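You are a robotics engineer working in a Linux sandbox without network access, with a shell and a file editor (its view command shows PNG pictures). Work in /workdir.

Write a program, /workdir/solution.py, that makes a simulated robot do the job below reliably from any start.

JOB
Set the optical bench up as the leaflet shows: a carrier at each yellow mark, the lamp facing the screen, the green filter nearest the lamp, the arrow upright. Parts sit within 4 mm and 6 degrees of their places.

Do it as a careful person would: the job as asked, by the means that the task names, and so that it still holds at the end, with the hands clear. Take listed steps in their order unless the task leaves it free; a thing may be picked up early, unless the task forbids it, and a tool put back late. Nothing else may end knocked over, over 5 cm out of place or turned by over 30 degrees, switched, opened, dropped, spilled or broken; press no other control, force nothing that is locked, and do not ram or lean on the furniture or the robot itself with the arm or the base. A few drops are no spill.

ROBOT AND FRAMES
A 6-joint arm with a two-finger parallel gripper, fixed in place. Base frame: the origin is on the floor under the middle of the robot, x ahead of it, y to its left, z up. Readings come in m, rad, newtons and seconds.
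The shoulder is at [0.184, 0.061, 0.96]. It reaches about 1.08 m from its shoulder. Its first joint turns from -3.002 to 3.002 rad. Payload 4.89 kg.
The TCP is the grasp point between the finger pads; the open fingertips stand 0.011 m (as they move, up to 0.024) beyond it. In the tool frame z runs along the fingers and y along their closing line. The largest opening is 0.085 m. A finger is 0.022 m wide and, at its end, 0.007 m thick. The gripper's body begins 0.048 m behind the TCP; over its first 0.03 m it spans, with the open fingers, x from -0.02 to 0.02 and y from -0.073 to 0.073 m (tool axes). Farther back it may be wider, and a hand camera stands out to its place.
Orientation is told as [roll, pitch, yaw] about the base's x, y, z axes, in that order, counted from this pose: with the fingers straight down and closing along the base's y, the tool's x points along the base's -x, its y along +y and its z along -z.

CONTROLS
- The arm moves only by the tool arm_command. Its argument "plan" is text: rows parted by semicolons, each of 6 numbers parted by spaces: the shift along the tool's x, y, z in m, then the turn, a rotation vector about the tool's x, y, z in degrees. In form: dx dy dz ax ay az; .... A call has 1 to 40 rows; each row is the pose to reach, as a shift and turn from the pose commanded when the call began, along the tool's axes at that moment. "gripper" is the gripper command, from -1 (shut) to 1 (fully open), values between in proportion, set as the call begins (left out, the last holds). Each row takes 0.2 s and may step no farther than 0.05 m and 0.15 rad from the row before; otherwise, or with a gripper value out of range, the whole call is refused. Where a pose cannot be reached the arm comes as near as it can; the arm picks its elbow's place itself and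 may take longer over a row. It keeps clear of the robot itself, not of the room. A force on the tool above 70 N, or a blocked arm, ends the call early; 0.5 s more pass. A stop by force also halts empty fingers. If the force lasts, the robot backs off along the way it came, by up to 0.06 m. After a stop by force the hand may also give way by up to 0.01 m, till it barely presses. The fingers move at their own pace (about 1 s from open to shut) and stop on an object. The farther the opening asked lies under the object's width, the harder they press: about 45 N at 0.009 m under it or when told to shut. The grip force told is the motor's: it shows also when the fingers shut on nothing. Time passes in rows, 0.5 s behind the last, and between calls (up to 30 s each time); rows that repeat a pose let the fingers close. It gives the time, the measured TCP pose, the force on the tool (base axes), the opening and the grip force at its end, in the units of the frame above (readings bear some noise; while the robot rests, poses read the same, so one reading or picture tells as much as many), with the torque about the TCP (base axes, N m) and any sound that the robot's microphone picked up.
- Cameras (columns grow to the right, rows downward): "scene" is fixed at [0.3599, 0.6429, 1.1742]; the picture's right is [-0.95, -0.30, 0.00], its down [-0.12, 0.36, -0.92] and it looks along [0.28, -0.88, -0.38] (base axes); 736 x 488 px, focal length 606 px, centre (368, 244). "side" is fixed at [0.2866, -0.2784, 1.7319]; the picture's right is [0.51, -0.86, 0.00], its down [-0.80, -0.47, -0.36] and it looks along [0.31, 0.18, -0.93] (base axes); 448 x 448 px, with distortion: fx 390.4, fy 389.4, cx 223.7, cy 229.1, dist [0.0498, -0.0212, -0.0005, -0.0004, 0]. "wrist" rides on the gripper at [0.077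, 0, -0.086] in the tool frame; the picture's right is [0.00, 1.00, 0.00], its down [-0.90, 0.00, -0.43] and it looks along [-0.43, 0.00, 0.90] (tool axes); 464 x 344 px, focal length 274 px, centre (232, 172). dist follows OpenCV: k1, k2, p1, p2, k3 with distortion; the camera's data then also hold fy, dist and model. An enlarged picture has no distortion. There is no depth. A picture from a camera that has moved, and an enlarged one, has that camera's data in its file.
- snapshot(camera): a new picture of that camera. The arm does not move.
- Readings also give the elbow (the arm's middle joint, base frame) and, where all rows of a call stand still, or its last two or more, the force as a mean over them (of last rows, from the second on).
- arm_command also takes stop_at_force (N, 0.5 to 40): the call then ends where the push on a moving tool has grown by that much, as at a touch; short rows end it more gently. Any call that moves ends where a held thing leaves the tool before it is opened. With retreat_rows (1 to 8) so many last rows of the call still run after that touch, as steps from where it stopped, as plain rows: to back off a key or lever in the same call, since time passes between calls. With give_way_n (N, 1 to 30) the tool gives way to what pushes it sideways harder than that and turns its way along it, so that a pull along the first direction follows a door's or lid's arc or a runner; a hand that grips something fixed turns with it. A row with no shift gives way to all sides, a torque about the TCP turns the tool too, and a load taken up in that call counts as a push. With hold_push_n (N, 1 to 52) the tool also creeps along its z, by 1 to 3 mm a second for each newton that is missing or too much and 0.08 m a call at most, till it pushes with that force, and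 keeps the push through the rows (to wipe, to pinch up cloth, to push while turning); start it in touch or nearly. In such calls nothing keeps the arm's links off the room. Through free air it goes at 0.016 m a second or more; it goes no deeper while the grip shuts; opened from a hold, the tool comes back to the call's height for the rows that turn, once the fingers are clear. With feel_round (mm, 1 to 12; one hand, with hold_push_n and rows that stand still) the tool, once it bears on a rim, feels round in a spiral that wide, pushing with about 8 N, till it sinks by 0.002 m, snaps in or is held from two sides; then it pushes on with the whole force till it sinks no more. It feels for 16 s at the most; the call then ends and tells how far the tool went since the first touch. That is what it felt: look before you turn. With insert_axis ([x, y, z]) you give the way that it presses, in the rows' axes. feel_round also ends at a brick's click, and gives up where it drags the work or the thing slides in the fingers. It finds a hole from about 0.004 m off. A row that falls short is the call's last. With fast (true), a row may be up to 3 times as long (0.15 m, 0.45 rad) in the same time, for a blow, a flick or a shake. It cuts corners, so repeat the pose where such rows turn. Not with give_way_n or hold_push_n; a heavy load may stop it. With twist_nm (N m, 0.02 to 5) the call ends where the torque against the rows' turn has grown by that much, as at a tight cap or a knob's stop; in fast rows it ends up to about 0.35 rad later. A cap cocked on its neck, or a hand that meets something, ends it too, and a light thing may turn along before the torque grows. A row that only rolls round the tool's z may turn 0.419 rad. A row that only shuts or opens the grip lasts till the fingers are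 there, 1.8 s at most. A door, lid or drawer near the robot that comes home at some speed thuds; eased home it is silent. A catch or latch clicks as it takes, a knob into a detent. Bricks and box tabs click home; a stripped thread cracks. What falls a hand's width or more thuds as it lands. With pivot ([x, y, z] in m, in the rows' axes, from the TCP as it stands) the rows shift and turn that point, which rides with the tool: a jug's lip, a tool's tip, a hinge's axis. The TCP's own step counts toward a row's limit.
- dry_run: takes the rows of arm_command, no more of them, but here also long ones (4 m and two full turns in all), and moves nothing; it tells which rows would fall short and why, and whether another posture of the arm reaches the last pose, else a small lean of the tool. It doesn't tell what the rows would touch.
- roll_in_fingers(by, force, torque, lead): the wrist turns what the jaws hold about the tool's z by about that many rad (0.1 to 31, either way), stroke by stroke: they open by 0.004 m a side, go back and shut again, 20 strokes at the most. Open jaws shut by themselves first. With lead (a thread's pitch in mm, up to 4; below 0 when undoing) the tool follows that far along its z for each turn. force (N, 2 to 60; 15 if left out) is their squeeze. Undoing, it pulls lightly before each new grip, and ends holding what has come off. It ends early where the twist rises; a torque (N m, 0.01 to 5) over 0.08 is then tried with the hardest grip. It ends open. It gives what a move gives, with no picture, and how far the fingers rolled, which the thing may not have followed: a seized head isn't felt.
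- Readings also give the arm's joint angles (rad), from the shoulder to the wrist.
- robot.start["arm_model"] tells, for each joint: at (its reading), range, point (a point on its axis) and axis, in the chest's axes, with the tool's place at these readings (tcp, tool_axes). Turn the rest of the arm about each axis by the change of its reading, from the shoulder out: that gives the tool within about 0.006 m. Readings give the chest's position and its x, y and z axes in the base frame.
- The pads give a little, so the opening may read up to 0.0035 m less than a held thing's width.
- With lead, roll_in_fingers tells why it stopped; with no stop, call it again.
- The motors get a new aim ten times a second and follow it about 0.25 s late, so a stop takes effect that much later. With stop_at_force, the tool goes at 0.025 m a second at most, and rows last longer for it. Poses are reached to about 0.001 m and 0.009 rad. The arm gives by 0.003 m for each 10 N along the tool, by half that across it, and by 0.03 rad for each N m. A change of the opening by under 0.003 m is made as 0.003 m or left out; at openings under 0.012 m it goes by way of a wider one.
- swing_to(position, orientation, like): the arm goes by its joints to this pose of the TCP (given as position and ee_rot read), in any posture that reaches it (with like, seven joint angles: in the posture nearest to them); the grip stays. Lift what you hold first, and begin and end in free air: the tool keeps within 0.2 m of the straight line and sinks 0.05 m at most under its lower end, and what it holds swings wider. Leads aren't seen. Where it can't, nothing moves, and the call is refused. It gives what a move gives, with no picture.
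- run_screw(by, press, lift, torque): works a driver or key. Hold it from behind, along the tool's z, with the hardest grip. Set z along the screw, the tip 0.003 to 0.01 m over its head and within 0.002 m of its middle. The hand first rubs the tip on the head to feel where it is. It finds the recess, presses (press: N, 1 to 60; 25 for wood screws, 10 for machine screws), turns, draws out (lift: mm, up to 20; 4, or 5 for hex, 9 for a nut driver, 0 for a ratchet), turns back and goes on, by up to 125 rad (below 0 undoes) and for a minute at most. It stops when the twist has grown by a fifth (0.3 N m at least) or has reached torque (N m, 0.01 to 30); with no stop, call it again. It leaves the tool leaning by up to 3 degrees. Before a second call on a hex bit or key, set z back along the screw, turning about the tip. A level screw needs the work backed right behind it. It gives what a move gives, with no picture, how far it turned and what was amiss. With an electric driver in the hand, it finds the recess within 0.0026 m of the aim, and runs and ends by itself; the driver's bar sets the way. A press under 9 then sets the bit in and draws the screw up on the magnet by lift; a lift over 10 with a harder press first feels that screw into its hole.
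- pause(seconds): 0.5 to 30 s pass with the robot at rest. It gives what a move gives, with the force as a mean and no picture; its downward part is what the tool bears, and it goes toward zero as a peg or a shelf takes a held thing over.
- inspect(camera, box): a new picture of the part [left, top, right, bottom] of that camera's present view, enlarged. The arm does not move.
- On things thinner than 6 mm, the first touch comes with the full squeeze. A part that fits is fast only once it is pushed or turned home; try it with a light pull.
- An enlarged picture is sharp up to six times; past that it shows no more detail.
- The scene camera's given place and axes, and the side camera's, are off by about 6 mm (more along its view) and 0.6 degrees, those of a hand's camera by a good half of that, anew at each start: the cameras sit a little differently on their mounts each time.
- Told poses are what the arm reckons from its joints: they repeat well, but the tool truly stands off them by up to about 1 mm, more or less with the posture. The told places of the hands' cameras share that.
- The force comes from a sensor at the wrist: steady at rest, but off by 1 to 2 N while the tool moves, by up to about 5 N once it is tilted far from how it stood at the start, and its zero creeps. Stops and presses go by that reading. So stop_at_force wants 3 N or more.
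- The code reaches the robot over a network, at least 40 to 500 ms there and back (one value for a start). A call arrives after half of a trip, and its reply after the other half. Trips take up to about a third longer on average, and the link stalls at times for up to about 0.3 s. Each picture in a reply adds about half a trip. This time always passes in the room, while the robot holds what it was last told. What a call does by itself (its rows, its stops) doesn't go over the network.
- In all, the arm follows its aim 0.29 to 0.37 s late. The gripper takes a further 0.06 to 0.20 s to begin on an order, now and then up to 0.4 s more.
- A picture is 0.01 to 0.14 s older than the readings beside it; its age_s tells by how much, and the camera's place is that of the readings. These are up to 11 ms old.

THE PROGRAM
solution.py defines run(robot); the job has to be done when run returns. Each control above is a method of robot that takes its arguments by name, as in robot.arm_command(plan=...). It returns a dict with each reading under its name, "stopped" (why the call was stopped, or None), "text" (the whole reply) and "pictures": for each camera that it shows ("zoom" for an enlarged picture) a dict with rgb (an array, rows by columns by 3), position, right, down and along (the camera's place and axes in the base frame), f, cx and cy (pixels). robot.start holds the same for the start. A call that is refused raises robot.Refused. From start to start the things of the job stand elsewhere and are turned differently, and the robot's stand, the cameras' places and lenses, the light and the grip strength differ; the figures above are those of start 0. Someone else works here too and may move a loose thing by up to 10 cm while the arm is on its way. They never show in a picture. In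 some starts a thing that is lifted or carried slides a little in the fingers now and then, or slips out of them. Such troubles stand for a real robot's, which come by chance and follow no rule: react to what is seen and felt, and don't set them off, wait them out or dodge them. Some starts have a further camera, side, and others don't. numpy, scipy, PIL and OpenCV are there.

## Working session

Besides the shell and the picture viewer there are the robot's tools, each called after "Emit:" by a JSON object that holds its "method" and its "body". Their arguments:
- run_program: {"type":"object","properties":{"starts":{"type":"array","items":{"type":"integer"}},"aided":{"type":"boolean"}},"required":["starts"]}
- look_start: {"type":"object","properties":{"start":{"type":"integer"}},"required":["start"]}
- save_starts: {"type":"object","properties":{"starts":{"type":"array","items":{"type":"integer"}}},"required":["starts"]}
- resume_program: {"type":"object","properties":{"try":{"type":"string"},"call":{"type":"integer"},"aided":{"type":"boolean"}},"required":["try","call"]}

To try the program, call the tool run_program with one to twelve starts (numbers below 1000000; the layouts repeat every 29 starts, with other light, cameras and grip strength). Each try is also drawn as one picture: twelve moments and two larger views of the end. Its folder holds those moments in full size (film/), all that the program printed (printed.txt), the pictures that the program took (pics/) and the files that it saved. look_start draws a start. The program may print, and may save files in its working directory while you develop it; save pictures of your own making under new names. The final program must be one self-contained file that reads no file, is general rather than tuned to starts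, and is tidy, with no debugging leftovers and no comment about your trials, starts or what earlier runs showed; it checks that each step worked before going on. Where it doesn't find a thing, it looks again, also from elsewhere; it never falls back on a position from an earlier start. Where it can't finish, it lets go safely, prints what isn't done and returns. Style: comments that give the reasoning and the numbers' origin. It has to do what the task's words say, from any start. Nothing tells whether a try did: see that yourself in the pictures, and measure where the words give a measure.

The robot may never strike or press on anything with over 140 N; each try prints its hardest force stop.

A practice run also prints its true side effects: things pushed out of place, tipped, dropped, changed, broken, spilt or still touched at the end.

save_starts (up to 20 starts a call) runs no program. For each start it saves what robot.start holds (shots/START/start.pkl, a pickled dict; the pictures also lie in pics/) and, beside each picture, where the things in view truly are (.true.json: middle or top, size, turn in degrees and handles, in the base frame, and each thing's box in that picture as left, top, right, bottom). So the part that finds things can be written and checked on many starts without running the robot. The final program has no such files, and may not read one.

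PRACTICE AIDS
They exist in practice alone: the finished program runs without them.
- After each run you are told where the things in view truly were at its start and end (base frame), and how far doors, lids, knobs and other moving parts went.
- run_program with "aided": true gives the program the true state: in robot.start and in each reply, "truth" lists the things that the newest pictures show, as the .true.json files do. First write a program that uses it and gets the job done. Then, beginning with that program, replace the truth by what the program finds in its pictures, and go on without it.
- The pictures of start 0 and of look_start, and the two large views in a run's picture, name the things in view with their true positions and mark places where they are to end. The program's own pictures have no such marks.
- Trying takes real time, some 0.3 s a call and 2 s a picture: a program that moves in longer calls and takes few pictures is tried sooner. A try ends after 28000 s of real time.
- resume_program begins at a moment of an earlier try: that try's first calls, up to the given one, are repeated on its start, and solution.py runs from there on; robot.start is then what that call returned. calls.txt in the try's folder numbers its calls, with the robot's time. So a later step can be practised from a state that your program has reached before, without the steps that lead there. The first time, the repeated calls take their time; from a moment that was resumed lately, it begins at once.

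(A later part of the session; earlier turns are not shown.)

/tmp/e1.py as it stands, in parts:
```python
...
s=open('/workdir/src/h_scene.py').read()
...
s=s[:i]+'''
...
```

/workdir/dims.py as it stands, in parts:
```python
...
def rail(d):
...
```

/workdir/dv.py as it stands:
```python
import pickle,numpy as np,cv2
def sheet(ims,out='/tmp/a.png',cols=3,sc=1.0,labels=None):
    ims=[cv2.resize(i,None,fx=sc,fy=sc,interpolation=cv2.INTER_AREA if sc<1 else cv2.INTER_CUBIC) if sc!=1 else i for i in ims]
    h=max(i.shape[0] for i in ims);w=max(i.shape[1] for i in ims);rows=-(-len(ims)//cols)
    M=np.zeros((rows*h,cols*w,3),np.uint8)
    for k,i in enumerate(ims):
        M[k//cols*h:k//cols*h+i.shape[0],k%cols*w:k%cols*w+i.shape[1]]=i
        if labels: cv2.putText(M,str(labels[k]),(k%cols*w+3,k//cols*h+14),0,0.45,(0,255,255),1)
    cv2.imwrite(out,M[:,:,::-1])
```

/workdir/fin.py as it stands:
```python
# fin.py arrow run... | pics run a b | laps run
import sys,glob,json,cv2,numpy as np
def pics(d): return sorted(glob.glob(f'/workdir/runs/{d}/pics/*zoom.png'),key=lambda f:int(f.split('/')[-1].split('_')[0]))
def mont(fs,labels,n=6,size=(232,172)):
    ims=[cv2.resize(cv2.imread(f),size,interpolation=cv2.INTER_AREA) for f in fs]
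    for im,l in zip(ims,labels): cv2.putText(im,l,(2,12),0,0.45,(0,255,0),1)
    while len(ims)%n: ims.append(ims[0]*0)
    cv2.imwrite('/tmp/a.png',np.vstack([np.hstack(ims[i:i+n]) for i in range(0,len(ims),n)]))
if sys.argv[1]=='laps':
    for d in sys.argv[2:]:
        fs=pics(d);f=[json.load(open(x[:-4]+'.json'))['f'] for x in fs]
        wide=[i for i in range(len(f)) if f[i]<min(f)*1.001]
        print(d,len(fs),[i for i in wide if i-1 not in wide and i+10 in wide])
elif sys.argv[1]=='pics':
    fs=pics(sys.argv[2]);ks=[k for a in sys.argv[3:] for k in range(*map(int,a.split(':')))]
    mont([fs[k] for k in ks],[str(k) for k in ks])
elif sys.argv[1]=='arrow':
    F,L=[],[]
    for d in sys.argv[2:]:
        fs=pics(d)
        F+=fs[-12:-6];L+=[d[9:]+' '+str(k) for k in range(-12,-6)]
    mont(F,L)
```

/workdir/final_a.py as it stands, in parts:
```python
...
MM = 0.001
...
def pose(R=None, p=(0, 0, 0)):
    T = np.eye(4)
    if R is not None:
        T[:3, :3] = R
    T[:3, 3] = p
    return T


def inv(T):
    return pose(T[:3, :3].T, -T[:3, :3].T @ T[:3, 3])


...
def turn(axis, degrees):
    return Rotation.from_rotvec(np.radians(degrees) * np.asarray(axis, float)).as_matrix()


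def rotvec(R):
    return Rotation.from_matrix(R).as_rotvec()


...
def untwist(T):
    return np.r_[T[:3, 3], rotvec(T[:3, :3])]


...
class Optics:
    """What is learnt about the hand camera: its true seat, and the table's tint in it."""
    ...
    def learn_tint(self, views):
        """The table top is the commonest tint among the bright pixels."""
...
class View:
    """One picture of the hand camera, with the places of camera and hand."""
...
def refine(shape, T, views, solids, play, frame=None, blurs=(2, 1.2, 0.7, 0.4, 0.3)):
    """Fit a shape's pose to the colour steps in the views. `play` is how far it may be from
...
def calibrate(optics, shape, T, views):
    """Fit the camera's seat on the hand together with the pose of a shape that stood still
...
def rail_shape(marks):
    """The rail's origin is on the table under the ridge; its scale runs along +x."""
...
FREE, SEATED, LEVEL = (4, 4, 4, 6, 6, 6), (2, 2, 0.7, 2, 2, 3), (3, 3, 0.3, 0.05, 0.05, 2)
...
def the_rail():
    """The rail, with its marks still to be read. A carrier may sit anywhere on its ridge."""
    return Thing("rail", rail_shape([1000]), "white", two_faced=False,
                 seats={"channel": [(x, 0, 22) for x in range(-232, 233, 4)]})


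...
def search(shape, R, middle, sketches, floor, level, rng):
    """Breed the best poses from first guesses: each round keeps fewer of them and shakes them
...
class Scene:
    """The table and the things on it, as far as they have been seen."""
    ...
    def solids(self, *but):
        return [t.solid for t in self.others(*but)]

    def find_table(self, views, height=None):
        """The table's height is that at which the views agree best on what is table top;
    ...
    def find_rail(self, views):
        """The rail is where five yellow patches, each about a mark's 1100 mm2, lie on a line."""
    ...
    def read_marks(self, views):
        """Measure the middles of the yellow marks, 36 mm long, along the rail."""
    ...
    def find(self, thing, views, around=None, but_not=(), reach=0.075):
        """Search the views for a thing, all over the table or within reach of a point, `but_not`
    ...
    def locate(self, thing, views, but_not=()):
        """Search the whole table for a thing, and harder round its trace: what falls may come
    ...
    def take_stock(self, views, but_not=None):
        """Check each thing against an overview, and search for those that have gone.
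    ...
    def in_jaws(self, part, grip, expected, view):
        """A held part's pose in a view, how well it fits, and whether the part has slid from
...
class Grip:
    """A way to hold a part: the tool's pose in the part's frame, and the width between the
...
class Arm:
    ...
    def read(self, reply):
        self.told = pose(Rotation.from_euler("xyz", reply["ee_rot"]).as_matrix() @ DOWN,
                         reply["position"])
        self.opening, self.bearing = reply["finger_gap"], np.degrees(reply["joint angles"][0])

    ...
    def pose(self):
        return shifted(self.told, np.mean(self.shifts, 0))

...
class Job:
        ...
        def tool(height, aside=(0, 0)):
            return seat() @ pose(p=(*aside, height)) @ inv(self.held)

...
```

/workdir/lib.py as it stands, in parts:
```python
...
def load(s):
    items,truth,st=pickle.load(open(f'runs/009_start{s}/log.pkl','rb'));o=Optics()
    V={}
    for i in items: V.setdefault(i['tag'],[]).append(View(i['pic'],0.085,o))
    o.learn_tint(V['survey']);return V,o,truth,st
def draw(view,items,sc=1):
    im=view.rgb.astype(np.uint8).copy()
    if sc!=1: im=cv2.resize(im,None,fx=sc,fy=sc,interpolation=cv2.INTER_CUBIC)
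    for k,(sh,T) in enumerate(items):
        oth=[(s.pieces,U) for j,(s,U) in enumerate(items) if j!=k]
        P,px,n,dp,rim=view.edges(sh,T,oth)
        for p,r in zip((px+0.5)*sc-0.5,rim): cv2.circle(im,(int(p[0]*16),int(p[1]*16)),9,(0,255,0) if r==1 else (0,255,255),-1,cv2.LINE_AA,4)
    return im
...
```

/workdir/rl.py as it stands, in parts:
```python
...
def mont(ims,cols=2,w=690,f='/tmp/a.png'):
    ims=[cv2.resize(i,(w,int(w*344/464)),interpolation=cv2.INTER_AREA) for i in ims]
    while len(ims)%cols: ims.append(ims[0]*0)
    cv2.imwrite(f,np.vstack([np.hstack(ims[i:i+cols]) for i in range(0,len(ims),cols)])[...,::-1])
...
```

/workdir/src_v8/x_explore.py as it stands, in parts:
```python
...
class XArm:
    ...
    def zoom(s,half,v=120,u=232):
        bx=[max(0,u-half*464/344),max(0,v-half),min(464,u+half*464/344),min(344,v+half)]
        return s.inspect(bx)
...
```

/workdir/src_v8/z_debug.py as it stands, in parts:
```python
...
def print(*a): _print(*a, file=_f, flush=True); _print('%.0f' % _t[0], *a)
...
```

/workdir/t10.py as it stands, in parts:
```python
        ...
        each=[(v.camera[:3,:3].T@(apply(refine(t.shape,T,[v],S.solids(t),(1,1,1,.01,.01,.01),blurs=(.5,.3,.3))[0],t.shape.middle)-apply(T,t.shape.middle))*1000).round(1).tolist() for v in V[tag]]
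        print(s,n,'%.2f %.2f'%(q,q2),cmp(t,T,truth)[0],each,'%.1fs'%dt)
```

View /tmp/a.png

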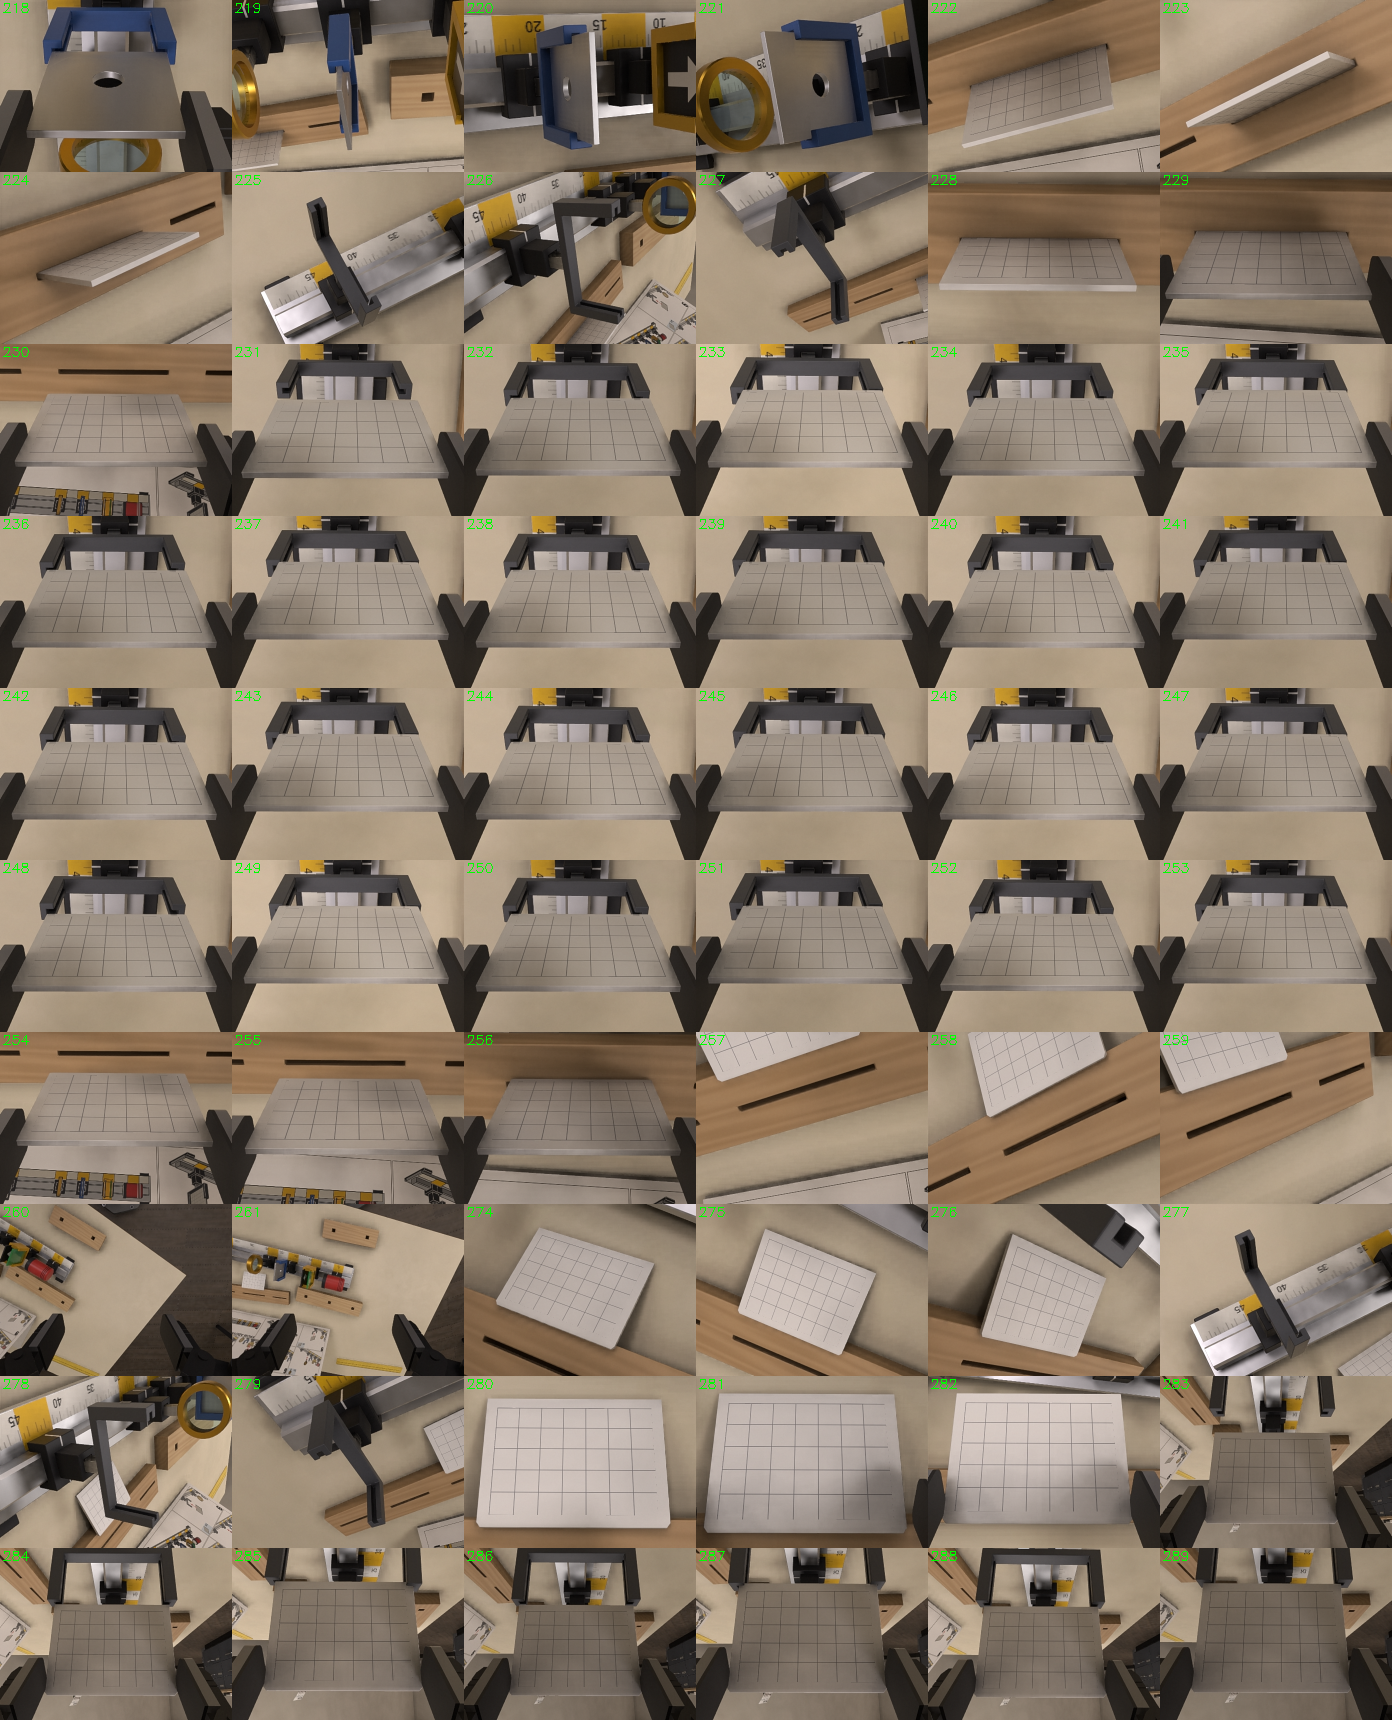

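```bash
cd /workdir && cat rl.py; cat runs/026_start2908/pics/$(ls runs/026_start2908/pics | grep zoom.json | sed -n 240p); cat t36.py
```

```text
from lib import *
class Run:
    def __init__(s,d):
        d=glob.glob(f'runs/{d}*')[0] if not d.startswith('runs') else d
        s.log=pickle.load(open(d+'/log.pkl','rb'));s.kit=kit()
    def view(s,n):
        e=s.log[n];o=Optics();o.mount=e['mount'] if n>25 else s.log[26]['mount'];o.tint=s.log[-1]['tint']
        p=dict(e['pic']);p['rgb']=cv2.imdecode(p['rgb'],1);return View(p,e['opening'],o)
    def scene(s,n):
        e=s.log[n];S=Scene();S.height,S.marks,S.top,S.bare=e['height'],e['marks'],e['top'],s.log[-1].get('bare')
        S.things['rail']=the_rail();S['rail'].shape=rail_shape(S.marks/MM)
        for k,T in e['poses'].items(): S[k].pose=T
        return S
    def show(s,n,fits=True):
        v=s.view(n);it=[(s.kit[k].shape,T) for k,T,q in s.log[n]['fits'] if k in s.kit] if fits else []
        im=draw(v,it);cv2.putText(im,str(n),(5,20),0,0.6,(255,0,255),2);return im
def mont(ims,cols=2,w=690,f='/tmp/a.png'):
    ims=[cv2.resize(i,(w,int(w*344/464)),interpolation=cv2.INTER_AREA) for i in ims]
    while len(ims)%cols: ims.append(ims[0]*0)
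    cv2.imwrite(f,np.vstack([np.hstack(ims[i:i+cols]) for i in range(0,len(ims),cols)])[...,::-1])
if __name__=='__main__':
    R=Run(sys.argv[1]);ns=[a for a in sys.argv[2:]]
    cols=2 if len(ns)<=4 else 3
    mont([R.show(int(n.strip('r')),not n.endswith('r')) for n in ns],cols,690 if cols==2 else 464)
{"position": [0.6041, -0.1974, 1.0032], "right": [0.9998, 0.0159, 0.0066], "down": [0.0111, -0.8897, 0.4565], "along": [0.0132, -0.4564, -0.8897], "f": 555.2, "cx": 245.2, "cy": 64.8, "age_s": 0.043}# regression of in_jaws over logged views
exec(open('rl.py').read().split("if __name__")[0])
import re
def held_cases(d):
    R=Run(d);anchor=None
    for l in open('runs/'+d+'/log.txt',errors='ignore'):
        if '  plan ' in l: anchor=None
        m=re.search(r'held v(\d+) q ([\d.]+) \[(.*?)\] \[(.*?)\] ?(SLID.*)?',l)
        if not m: continue
        n=int(m[1]);name,T,q=R.log[n]['fits'][0];v=R.view(n);S=R.scene(n);part=S[name]
        D=pose(Rotation.from_rotvec(np.radians(np.array(m[4].split(),float))).as_matrix(),np.array(m[3].split(),float)/1000)
        tool=inv(T)@v.tool@D
        pin=min(part.pinches,key=lambda p:np.linalg.norm(p[2]-apply(tool,np.array([0,0,fingertip(p[3])-0.009])))+abs(p[3]-R.log[n]['opening']))
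        g=Grip(tool,pin[2],pin[3],0)
        if anchor is None: anchor=inv(tool)
        yield n,S,part,g,v.tool@anchor,v,T,q,m[5],R
if __name__=='__main__':
  for d in sys.argv[2:]:
    k=0;anchor={}
    for n,S,part,g,e,v,T,q,slid,R in held_cases(d):
        if not(sys.argv[1]=='all' or part.foot=='plate' or slid): continue
        U,q2,s2=S.in_jaws(part,g,e,v);k+=1
        err=np.linalg.norm(apply(U,part.shape.corners)-apply(T,part.shape.corners),axis=1).max()*1000
        if err>1.5: print(d,n,part.name,'old q %.2f %s | new q %.2f'%(q,slid,q2),s2,'from expected %.1f %.1f'%(1000*np.linalg.norm(apply(U,g.point)-apply(e,g.point)),angle(U,e)),'diff %.1f'%err,flush=True)
    print(d,k,'views',flush=True)
```

```bash
cd /workdir && cat lib.py && cat > raw.py <<'EOF'
exec(open('rl.py').read().split("if __name__")[0])
import json
class Raw:
    """a try of the final build, rebuilt from its pictures"""
    def __init__(s,d):
        s.d=d;s.fs=sorted(glob.glob(f'/workdir/runs/{d}/pics/*zoom.png'),key=lambda f:int(f.split('/')[-1].split('_')[0]))
        s.o=Optics();c=f'/tmp/{d}.pkl'
        vs=[s.view(n) for n in range(14)];s.o.learn_tint(vs)
        S=s.S=Scene()
        if os.path.exists(c):
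            s.o.mount,S.height,S.marks,S.top,S.bare,P=pickle.load(open(c,'rb'))
            S.things['rail']=the_rail();S['rail'].shape=rail_shape(S.marks/MM)
            for k,T in P.items(): S[k].pose=T
            return
        S.find_table(vs);assert S.find_rail(vs);rail=S['rail']
        for _ in range(2):
            rail.pose=calibrate(s.o,rail.shape,rail.pose,vs+[s.view(n) for n in range(14,23)]);S.read_marks(vs)
        S.find_table(vs,rail.pose[2,3]);S.take_stock(vs)
        pickle.dump((s.o.mount,S.height,S.marks,S.top,S.bare,{k:t.pose for k,t in S.things.items()}),open(c,'wb'))
    def view(s,n,opening=0.085):
        p=json.load(open(s.fs[n][:-4]+'.json'));p['rgb']=cv2.imread(s.fs[n])[...,::-1].copy()
        return View(p,opening,s.o)
    def examine(s,name,ns,around=None):
        t=s.S[name];vs=[s.view(n) for n in ns]
        T,sc=s.S.find(t,vs,t.middle if around is None else around)
        t.pose,q=refine(t.shape,T,vs,s.S.solids(t),FREE,blurs=(0.6,0.4,0.3));print(name,'%.2f %.2f'%(sc,q),fmt(t.pose));return vs
def fmt(T): return '%s %s'%((T[:3,3]*1000).round(2),np.degrees(rotvec(T[:3,:3])).round(2))
np.set_printoptions(suppress=True,linewidth=200)
EOF
cat > t40.py <<'EOF'
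import os
exec(open('raw.py').read())
R=Raw('026_start2908');S=R.S;print(untwist(R.o.mount)*1000)
for k,t in S.things.items():
    if k not in('rail','rack','screen','leaflet','wide frame','carrier 5'): t.pose=None
sc,wf=S['screen'],S['wide frame']
v1=R.examine('screen',[222,223,224])
S['carrier 5'].pose=S['rail'].pose@pose(p=(S.marks[4],0,0.022));wf.pose=S['carrier 5'].pose@pose(turn(Z,90),(0,0,0.022))
v2=R.examine('wide frame',[225,226,227])
ims=[draw(v,[(sc.shape,sc.pose)]) for v in v1]
for n in 228,229:
    v=R.view(n);T,q=refine(sc.shape,sc.pose,[v],S.solids(sc),(0.7,0.7,0.4,0.4,0.4,0.5),blurs=(1,0.6,0.35));print(n,'%.2f'%q,fmt(T),'held',fmt(inv(v.tool)@T));sc.pose=T
    ims.append(draw(v,[(sc.shape,T)]))
anchor=inv(v.tool)@sc.pose
g=Grip(inv(anchor),np.array([0,0,0.053]),0.0802,0)
for n in range(230,257):
    v=R.view(n,0.08);T,q,slid=S.in_jaws(sc,g,v.tool@anchor,v);sc.pose=T
    if slid: anchor=inv(v.tool)@T
    if n<254 and n>230 and (n==231 or n%2==0):
        wf.pose,q2=refine(wf.shape,wf.pose,[v],S.solids(wf),(0.7,0.7,0.3,0.4,0.4,0.6),blurs=(1.5,1,0.6,0.35,0.25))
    else: q2=0
    print(n,'%.2f %.2f'%(q,q2),slid,'held',fmt(inv(v.tool)@T),'rel',fmt(inv(wf.pose)@T))
    if n in(230,231,232,256): ims.append(draw(v,[(sc.shape,T),(wf.shape,wf.pose)]))
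mont(ims,3,464)
EOF
OMP_NUM_THREADS=1 python3 t40.py
```

```text
import pickle,time,sys,glob
from dv import *
for f in sorted(glob.glob('src/[a-w]_*.py')): exec(compile(open(f).read(),f,'exec'))
np.set_printoptions(precision=4,suppress=True,linewidth=170)
REC=[30,2,33,6,41,15,46,23,55,27,48,0]
def load(s):
    items,truth,st=pickle.load(open(f'runs/009_start{s}/log.pkl','rb'));o=Optics()
    V={}
    for i in items: V.setdefault(i['tag'],[]).append(View(i['pic'],0.085,o))
    o.learn_tint(V['survey']);return V,o,truth,st
def draw(view,items,sc=1):
    im=view.rgb.astype(np.uint8).copy()
    if sc!=1: im=cv2.resize(im,None,fx=sc,fy=sc,interpolation=cv2.INTER_CUBIC)
    for k,(sh,T) in enumerate(items):
        oth=[(s.pieces,U) for j,(s,U) in enumerate(items) if j!=k]
        P,px,n,dp,rim=view.edges(sh,T,oth)
        for p,r in zip((px+0.5)*sc-0.5,rim): cv2.circle(im,(int(p[0]*16),int(p[1]*16)),9,(0,255,0) if r==1 else (0,255,255),-1,cv2.LINE_AA,4)
    return im
PAL=dict(bare=(0,255,255),table=(190,180,150),yellow=(255,230,0),blue=(0,60,255),red=(255,0,0),green=(0,200,0),wood=(160,90,20),white=(255,255,255),slate=(0,0,110),dark=(0,0,0))
def classes(v):
    im=np.full(v.rgb.shape,(120,0,140),np.uint8)
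    for c in PAL: im[v.masks[c]>0]=PAL[c]
    im[v.uncovered()==0]=(70,70,70);return im
[ 2.4707 -0.4382 -0.611   0.591   3.3473 -7.4619]
screen 0.53 0.74 [ 745.57 -189.09  743.35] [-1.49 -1.7  96.25]
wide frame 0.80 0.80 [ 604.87 -283.09  784.06] [-0.24  0.06  0.21]
228 0.81 [ 745.56 -189.08  743.54] [-1.44 -1.52 96.19] held [  0.07  -0.17 105.35] [-127.1  -127.24    0.37]
229 0.73 [ 745.49 -189.44  743.77] [-1.42 -1.4  96.27] held [ 0.36 -0.46 55.98] [-127.12 -127.07    0.42]
230 0.69 0.00 False held [-0.43 -0.37 56.13] [127.3  126.75   0.61] rel [139.92  93.85  10.63] [-1.39 -1.86 96.29]
231 0.67 0.83 False held [-0.12 -0.27 56.16] [127.4  126.84   0.24] rel [  2.05   4.73 101.38] [ 0.05 -1.02  0.85]
232 0.70 0.85 False held [-0.31 -0.3  56.12] [127.32 126.74   0.48] rel [ 2.21  3.82 86.  ] [-2.22 -1.04  0.83]
233 0.71 0.00 False held [-0.35 -0.3  56.17] [127.35 126.69   0.52] rel [ 3.12  3.25 78.14] [-2.23 -1.07  0.87]
234 0.70 0.85 False held [-0.31 -0.29 56.12] [127.31 126.71   0.48] rel [ 2.69  3.73 85.79] [-2.24 -1.07  0.31]
235 0.71 0.00 False held [-0.32 -0.31 56.15] [127.32 126.76   0.53] rel [ 2.91  3.91 77.96] [-1.87 -0.7   0.81]
236 0.70 0.86 False held [-0.3  -0.29 56.12] [127.29 126.73   0.49] rel [ 2.67  4.22 86.56] [-2.63 -0.69  0.35]
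237 0.70 0.00 False held [-0.32 -0.29 56.14] [127.33 126.71   0.49] rel [ 3.26  3.59 77.91] [-2.02 -1.26  0.78]
238 0.70 0.85 False held [-0.28 -0.29 56.12] [127.3  126.77   0.46] rel [ 2.43  3.83 85.87] [-2.37 -0.85  0.72]
239 0.72 0.00 False held [-0.32 -0.3  56.14] [127.32 126.75   0.51] rel [ 2.36  4.19 78.42] [-2.04 -0.48  0.73]
240 0.70 0.85 False held [-0.29 -0.3  56.12] [127.29 126.78   0.47] rel [ 2.41  3.92 85.77] [-2.38 -0.82  0.72]
241 0.70 0.00 False held [-0.32 -0.29 56.14] [127.32 126.71   0.49] rel [ 3.64  2.88 77.8 ] [-2.14 -1.43  0.79]
242 0.71 0.85 False held [-0.31 -0.29 56.11] [127.3  126.74   0.49] rel [ 2.34  4.03 85.78] [-2.12 -0.71  0.77]
243 0.70 0.00 False held [-0.32 -0.27 56.14] [127.28 126.72   0.5 ] rel [ 3.79  3.33 77.46] [-2.47 -1.17  0.77]
244 0.70 0.85 False held [-0.28 -0.29 56.11] [127.3  126.75   0.45] rel [ 2.27  3.68 85.91] [-2.11 -0.74  0.77]
245 0.72 0.00 False held [-0.31 -0.29 56.12] [127.3  126.75   0.49] rel [ 1.75  3.64 77.98] [-2.11 -0.71  0.78]
246 0.70 0.86 False held [-0.28 -0.28 56.13] [127.29 126.73   0.45] rel [ 2.71  4.14 85.87] [-2.49 -1.11  0.79]
247 0.71 0.00 False held [-0.29 -0.29 56.11] [127.29 126.8    0.49] rel [ 2.85  4.54 77.68] [-2.19 -1.01  0.75]
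248 0.70 0.85 False held [-0.3  -0.29 56.13] [127.29 126.74   0.46] rel [ 2.39  2.54 86.55] [-2.25 -0.95  0.78]
249 0.72 0.00 False held [-0.3  -0.28 56.12] [127.29 126.75   0.48] rel [ 1.62  3.6  78.32] [-2.23 -0.9   0.28]
250 0.70 0.85 False held [-0.28 -0.28 56.12] [127.29 126.75   0.45] rel [ 2.98  3.68 85.68] [-2.21 -0.94  0.8 ]
251 0.70 0.00 False held [-0.29 -0.26 56.11] [127.31 126.74   0.43] rel [ 3.97  2.72 77.58] [-2.19 -1.02  0.81]
252 0.71 0.85 False held [-0.26 -0.27 56.11] [127.33 126.73   0.42] rel [ 2.03  4.69 85.9 ] [-1.9  -0.6   0.87]
253 0.71 0.00 False held [-0.28 -0.28 56.1 ] [127.28 126.8    0.46] rel [ 2.93  4.26 78.  ] [-2.24 -1.01  0.83]
254 0.68 0.00 True held [-3.27 -2.82 67.96] [-124.88 -126.43    1.37] rel [140.19  93.29   7.23] [-0.75 -0.72 95.43]
255 0.73 0.00 False held [-3.22 -2.82 67.8 ] [-125.12 -126.43    1.5 ] rel [140.94  93.71  -1.63] [-1.18 -0.89 95.53]
256 0.72 0.00 True held [-4.02 -2.46 67.21] [-126.12 -127.56    0.47] rel [143.68  94.09 -32.24] [-2.46 -3.17 95.48]
```

View /tmp/a.png

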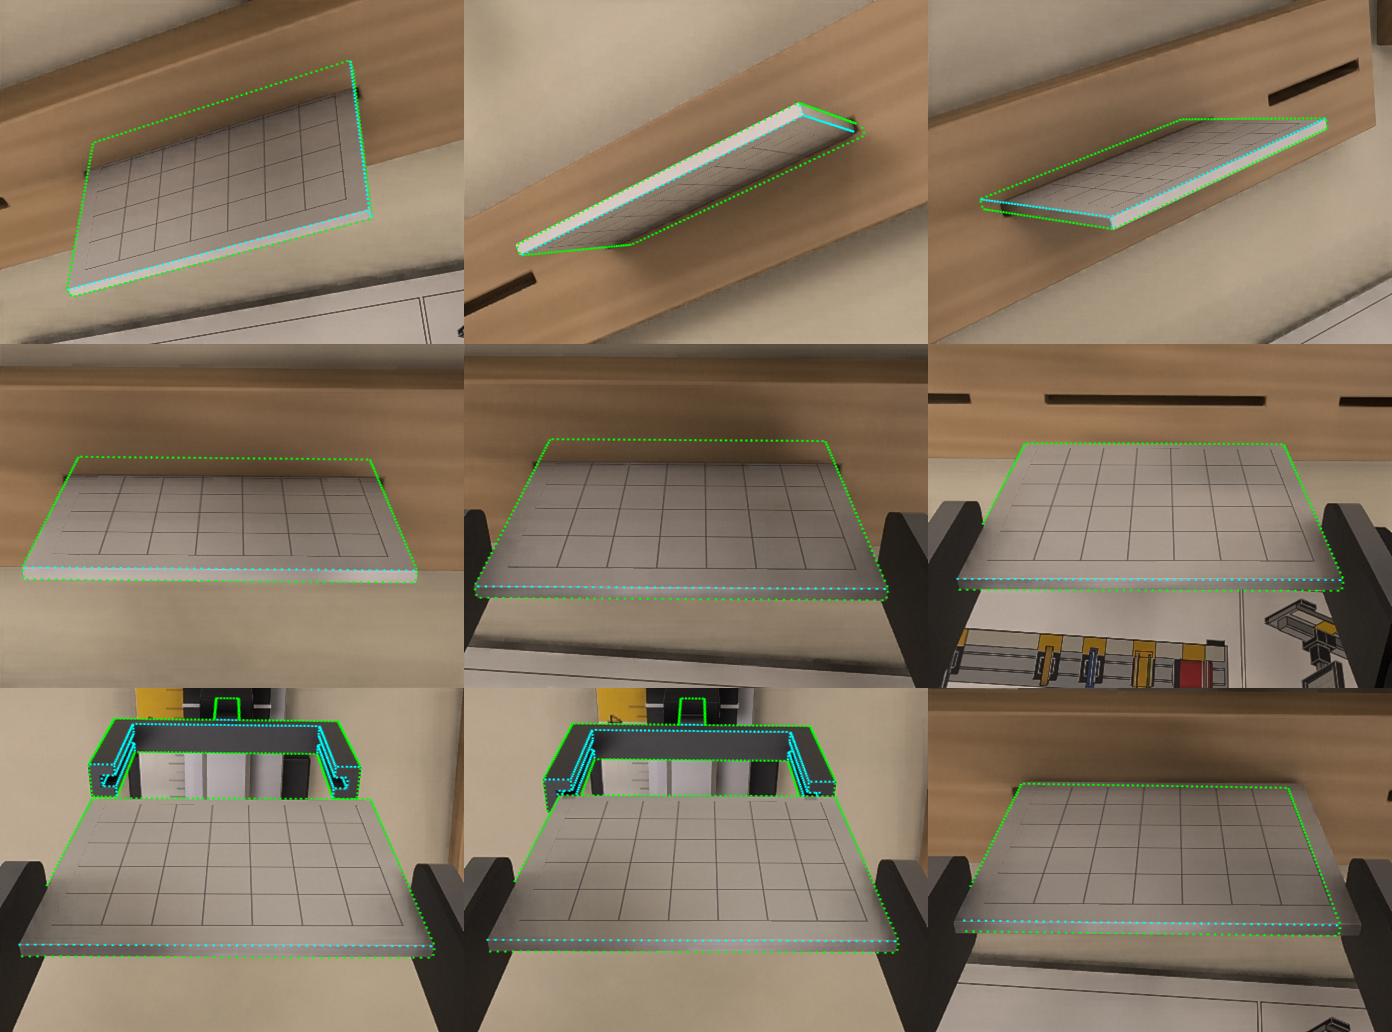

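```bash
cd /workdir && python3 fin.py pics 026_start2908 282:306 && cp /tmp/a.png /tmp/b.png && cat > t41.py <<'EOF'
import os
exec(open('raw.py').read())
R=Raw('026_start2908');S=R.S
for k,t in S.things.items():
    if k not in('rail','rack','screen','leaflet','wide frame','carrier 5'): t.pose=None
sc,wf=S['screen'],S['wide frame']
S.locate(sc,[R.view(n) for n in range(260,274)])
v1=R.examine('screen',[274,275,276])
S['carrier 5'].pose=S['rail'].pose@pose(p=(S.marks[4],0,0.022));wf.pose=S['carrier 5'].pose@pose(turn(Z,90),(0,0,0.022))
v2=R.examine('wide frame',[277,278,279])
ims=[draw(v,[(sc.shape,sc.pose)]) for v in v1]
for n in 280,281:
    v=R.view(n);T,q=refine(sc.shape,sc.pose,[v],S.solids(sc),(0.7,0.7,0.4,0.4,0.4,0.5),blurs=(1,0.6,0.35));print(n,'%.2f'%q,fmt(T),'held',fmt(inv(v.tool)@T));sc.pose=T
    ims.append(draw(v,[(sc.shape,T)]))
anchor=inv(v.tool)@sc.pose
g=Grip(inv(anchor),np.array([0,0,0.053]),0.0802,0)
for n in range(282,296):
    v=R.view(n,0.08);T,q,slid=S.in_jaws(sc,g,v.tool@anchor,v);sc.pose=T
    if slid: anchor=inv(v.tool)@T
    if n==283 or n>283 and n%2==0:
        wf.pose,q2=refine(wf.shape,wf.pose,[v],S.solids(wf),(0.7,0.7,0.3,0.4,0.4,0.6),blurs=(1.5,1,0.6,0.35,0.25))
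    else: q2=0
    print(n,'%.2f %.2f'%(q,q2),slid,'held',fmt(inv(v.tool)@T),'rel',fmt(inv(wf.pose)@T))
    if n in(282,283,284,285): ims.append(draw(v,[(sc.shape,T),(wf.shape,wf.pose)]))
mont(ims,3,464)
EOF
OMP_NUM_THREADS=1 python3 t41.py
```

```text
screen 0.90 0.83 [ 665.88 -198.33  742.08] [-58.86  52.77 -71.31]
wide frame 0.83 0.82 [ 603.78 -283.61  784.32] [-0.07  0.1   0.34]
280 0.84 [ 665.88 -198.23  742.07] [-58.73  52.68 -71.42] held [27.82 -0.   99.16] [ 100.78 -100.94  -41.94]
281 0.91 [ 665.93 -198.09  742.37] [-58.77  52.67 -71.41] held [27.48  0.19 49.59] [ 100.78 -100.95  -41.97]
282 0.87 0.00 False held [28.   -0.13 50.05] [ 100.77 -100.89  -42.06] rel [ 61.44  85.69 125.38] [-58.57  52.87 -71.7 ]
283 0.75 0.83 False held [28.11 -0.07 49.38] [ 100.58 -100.65  -42.31] rel [ 0.05 -0.05 94.62] [-0.33  0.18  0.03]
284 0.75 0.85 False held [28.14 -0.04 49.42] [ 100.56 -100.6   -42.19] rel [ 0.12 -0.22 79.69] [-0.28  0.32  0.08]
285 0.78 0.00 False held [28.14 -0.08 49.44] [ 100.62 -100.65  -42.32] rel [ 1.4   0.02 76.46] [ 0.22 -0.62 -0.  ]
286 0.72 0.86 False held [28.14 -0.06 49.42] [ 100.58 -100.6   -42.21] rel [-0.27 -0.48 80.43] [0.23 0.2  0.09]
287 0.78 0.00 True held [28.12 -0.14 49.54] [ 100.02 -100.82  -41.89] rel [-0.5  -0.09 76.67] [0.03 0.43 0.28]
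288 0.76 0.86 False held [28.18 -0.14 49.51] [  99.96 -100.75  -41.85] rel [-0.64 -0.35 79.94] [ 0.04 -0.21  0.42]
289 0.77 0.00 False held [28.12 -0.16 49.52] [  99.96 -100.82  -41.85] rel [ 0.51 -0.07 78.24] [ 0.1  -0.24 -0.05]
290 0.78 0.87 True held [28.2  -0.12 49.51] [  99.58 -100.55  -42.06] rel [ 0.12 -0.32 79.91] [-0.68  0.18  0.56]
291 0.23 0.00 True held [52.58 -1.23 55.13] [ 90.79 -90.16 -53.54] rel [-34.89 -49.24 132.65] [ -8.44  79.89 -69.43]
292 0.11 0.56 True held [18.06 -1.33 68.66] [ 111.35 -110.32  -30.09] rel [ 41.56  -5.41 125.97] [ -52.03   50.05 -112.93]
293 0.12 0.00 False held [17.95 -1.47 68.69] [ 111.42 -110.37  -30.1 ] rel [-25.28  10.62 134.26] [  -1.1     0.54 -118.55]
294 0.45 0.57 True held [25.97 -1.06 35.63] [ 93.64 -92.55 -50.7 ] rel [-11.65 -55.01 154.29] [-18.55  40.98 -50.34]
295 0.30 0.00 True held [11.41  1.19 66.19] [ 108.32 -105.37  -32.18] rel [ 50.26  18.24 120.58] [-59.51  44.79 -64.74]
```

View /tmp/b.png

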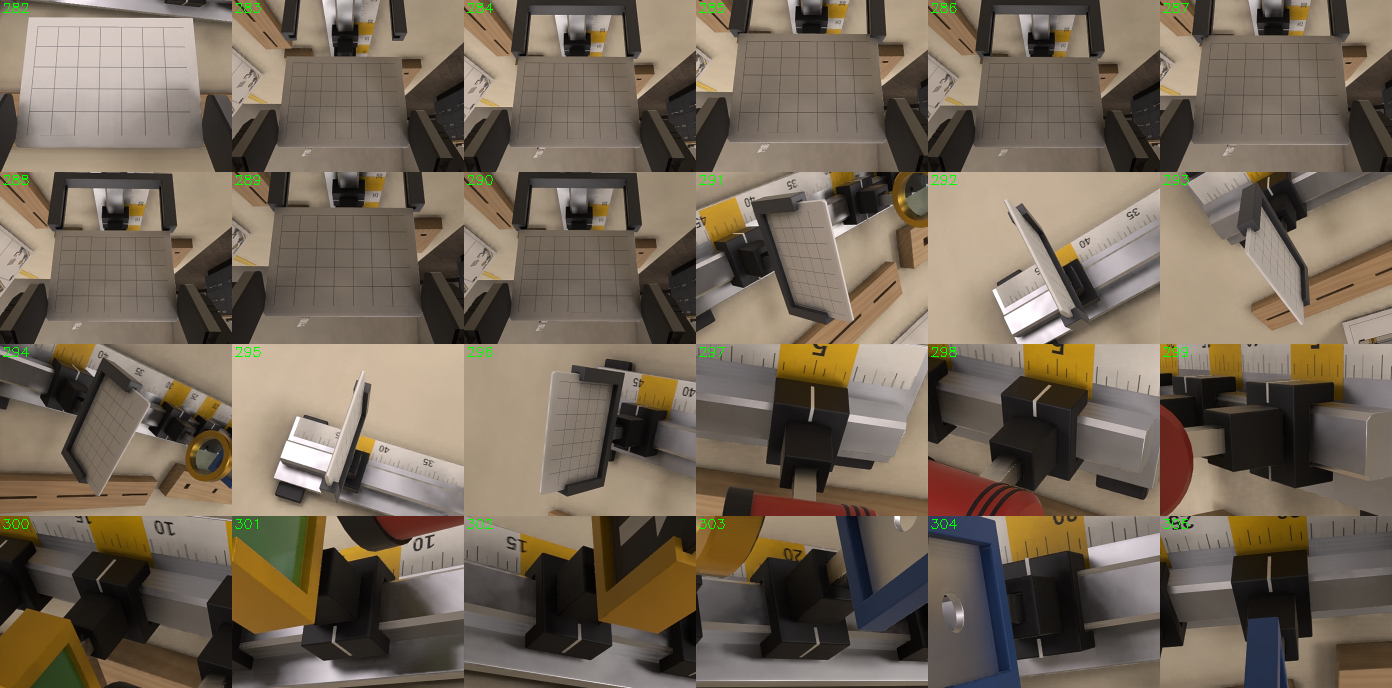

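View /tmp/a.png

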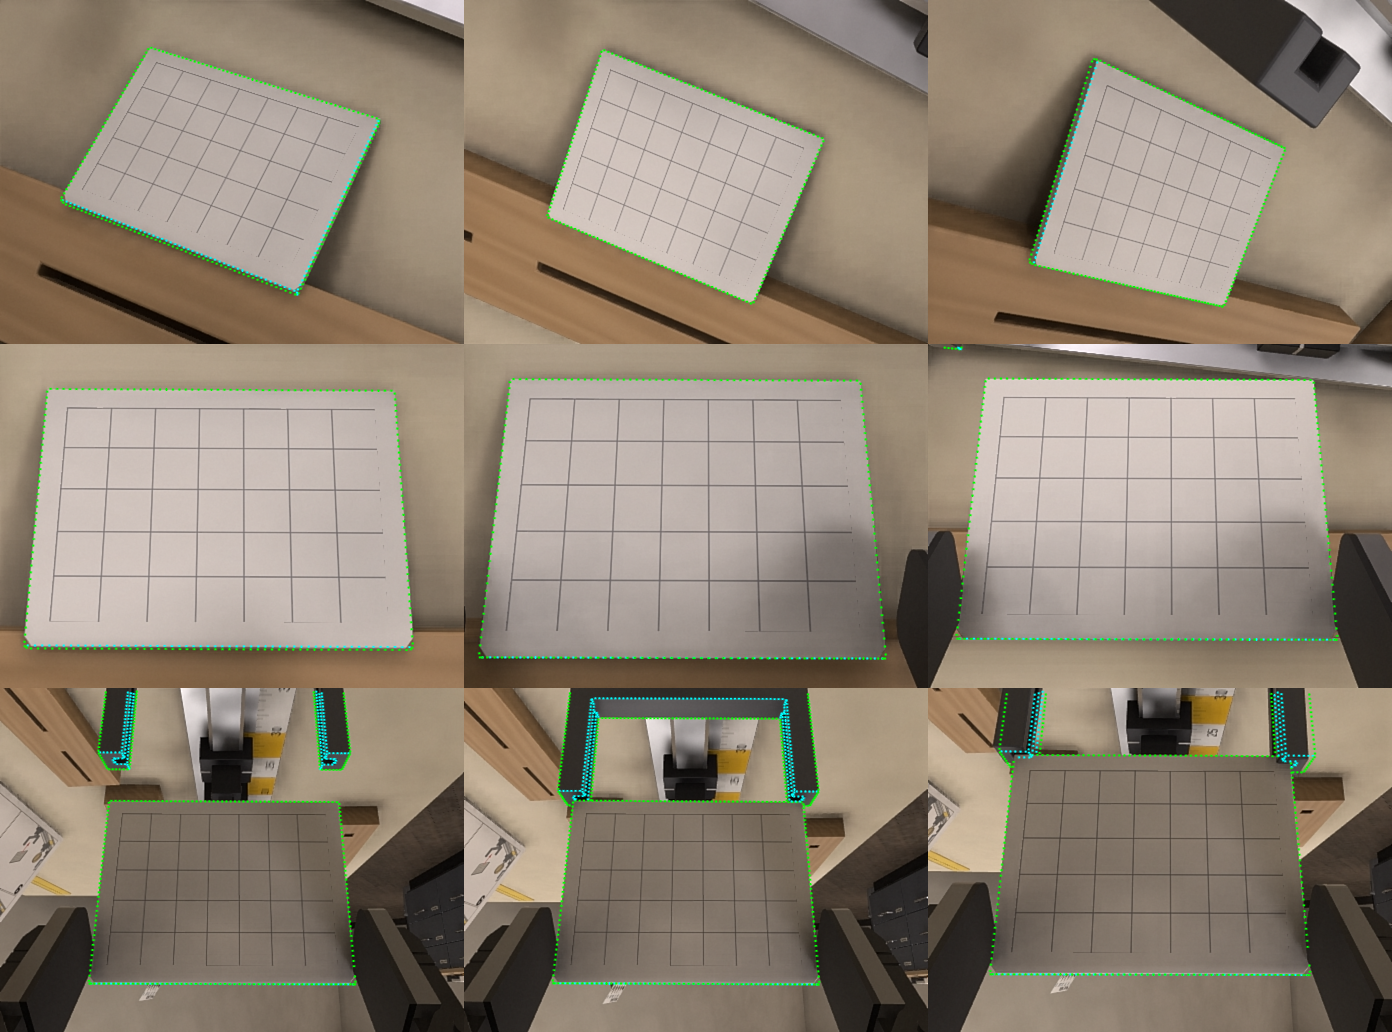

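```bash
cd /workdir && python3 - <<'EOF'
import glob,re,numpy as np,collections
A=collections.defaultdict(list)
for f in sorted(glob.glob('runs/01[6-9]*/log.txt')+glob.glob('runs/02*/log.txt')):
    part=None
    for l in open(f,errors='ignore'):
        m=re.search(r'== (.*)',l)
        if m: pass
        m=re.search(r'fit (.*?) v\d+',l)
        m2=re.search(r'plan .* w (\d+)',l)
        if m2: w=int(m2[1])
        m=re.search(r'held v(\d+) q ([\d.]+) \[(.*?)\] \[(.*?)\] ?(SLID.*)?',l)
        if m:
            p=np.array(m[3].split(),float);r=np.array(m[4].split(),float)
            if float(m[2])<0.35: continue
            A[w].append(p[1])
            if abs(p[1])>1.3: print(f[5:-8],'w',w,l.strip())
for w,a in sorted(A.items()): print(w,len(a),np.round([np.mean(a),np.std(a),np.min(a),np.max(a)],2))
EOF
```

```text
019_start606 w 42 509.3| 197    held v98 q 0.85 [-0.5 -4.7  2. ] [-13.7   0.2  -8.8] SLID 1.1 16.0
3 30 [-0.46  0.1  -0.8  -0.3 ]
8 76 [-0.02  0.29 -0.7   0.6 ]
10 8 [-0.19  0.39 -1.    0.3 ]
12 6 [-0.33  0.09 -0.5  -0.2 ]
22 377 [-0.01  0.22 -0.8   0.6 ]
28 3 [0.47 0.05 0.4  0.5 ]
42 5 [-1.24  1.74 -4.7  -0.2 ]
44 2 [-0.35  0.05 -0.4  -0.3 ]
50 240 [-0.06  0.4  -1.2   0.8 ]
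56 89 [-0.04  0.23 -0.5   0.4 ]
59 147 [-0.07  0.25 -0.7   0.4 ]
60 2 [-0.15  0.05 -0.2  -0.1 ]
62 133 [-0.19  0.26 -0.6   0.3 ]
80 84 [-0.17  0.29 -1.    0.7 ]
```

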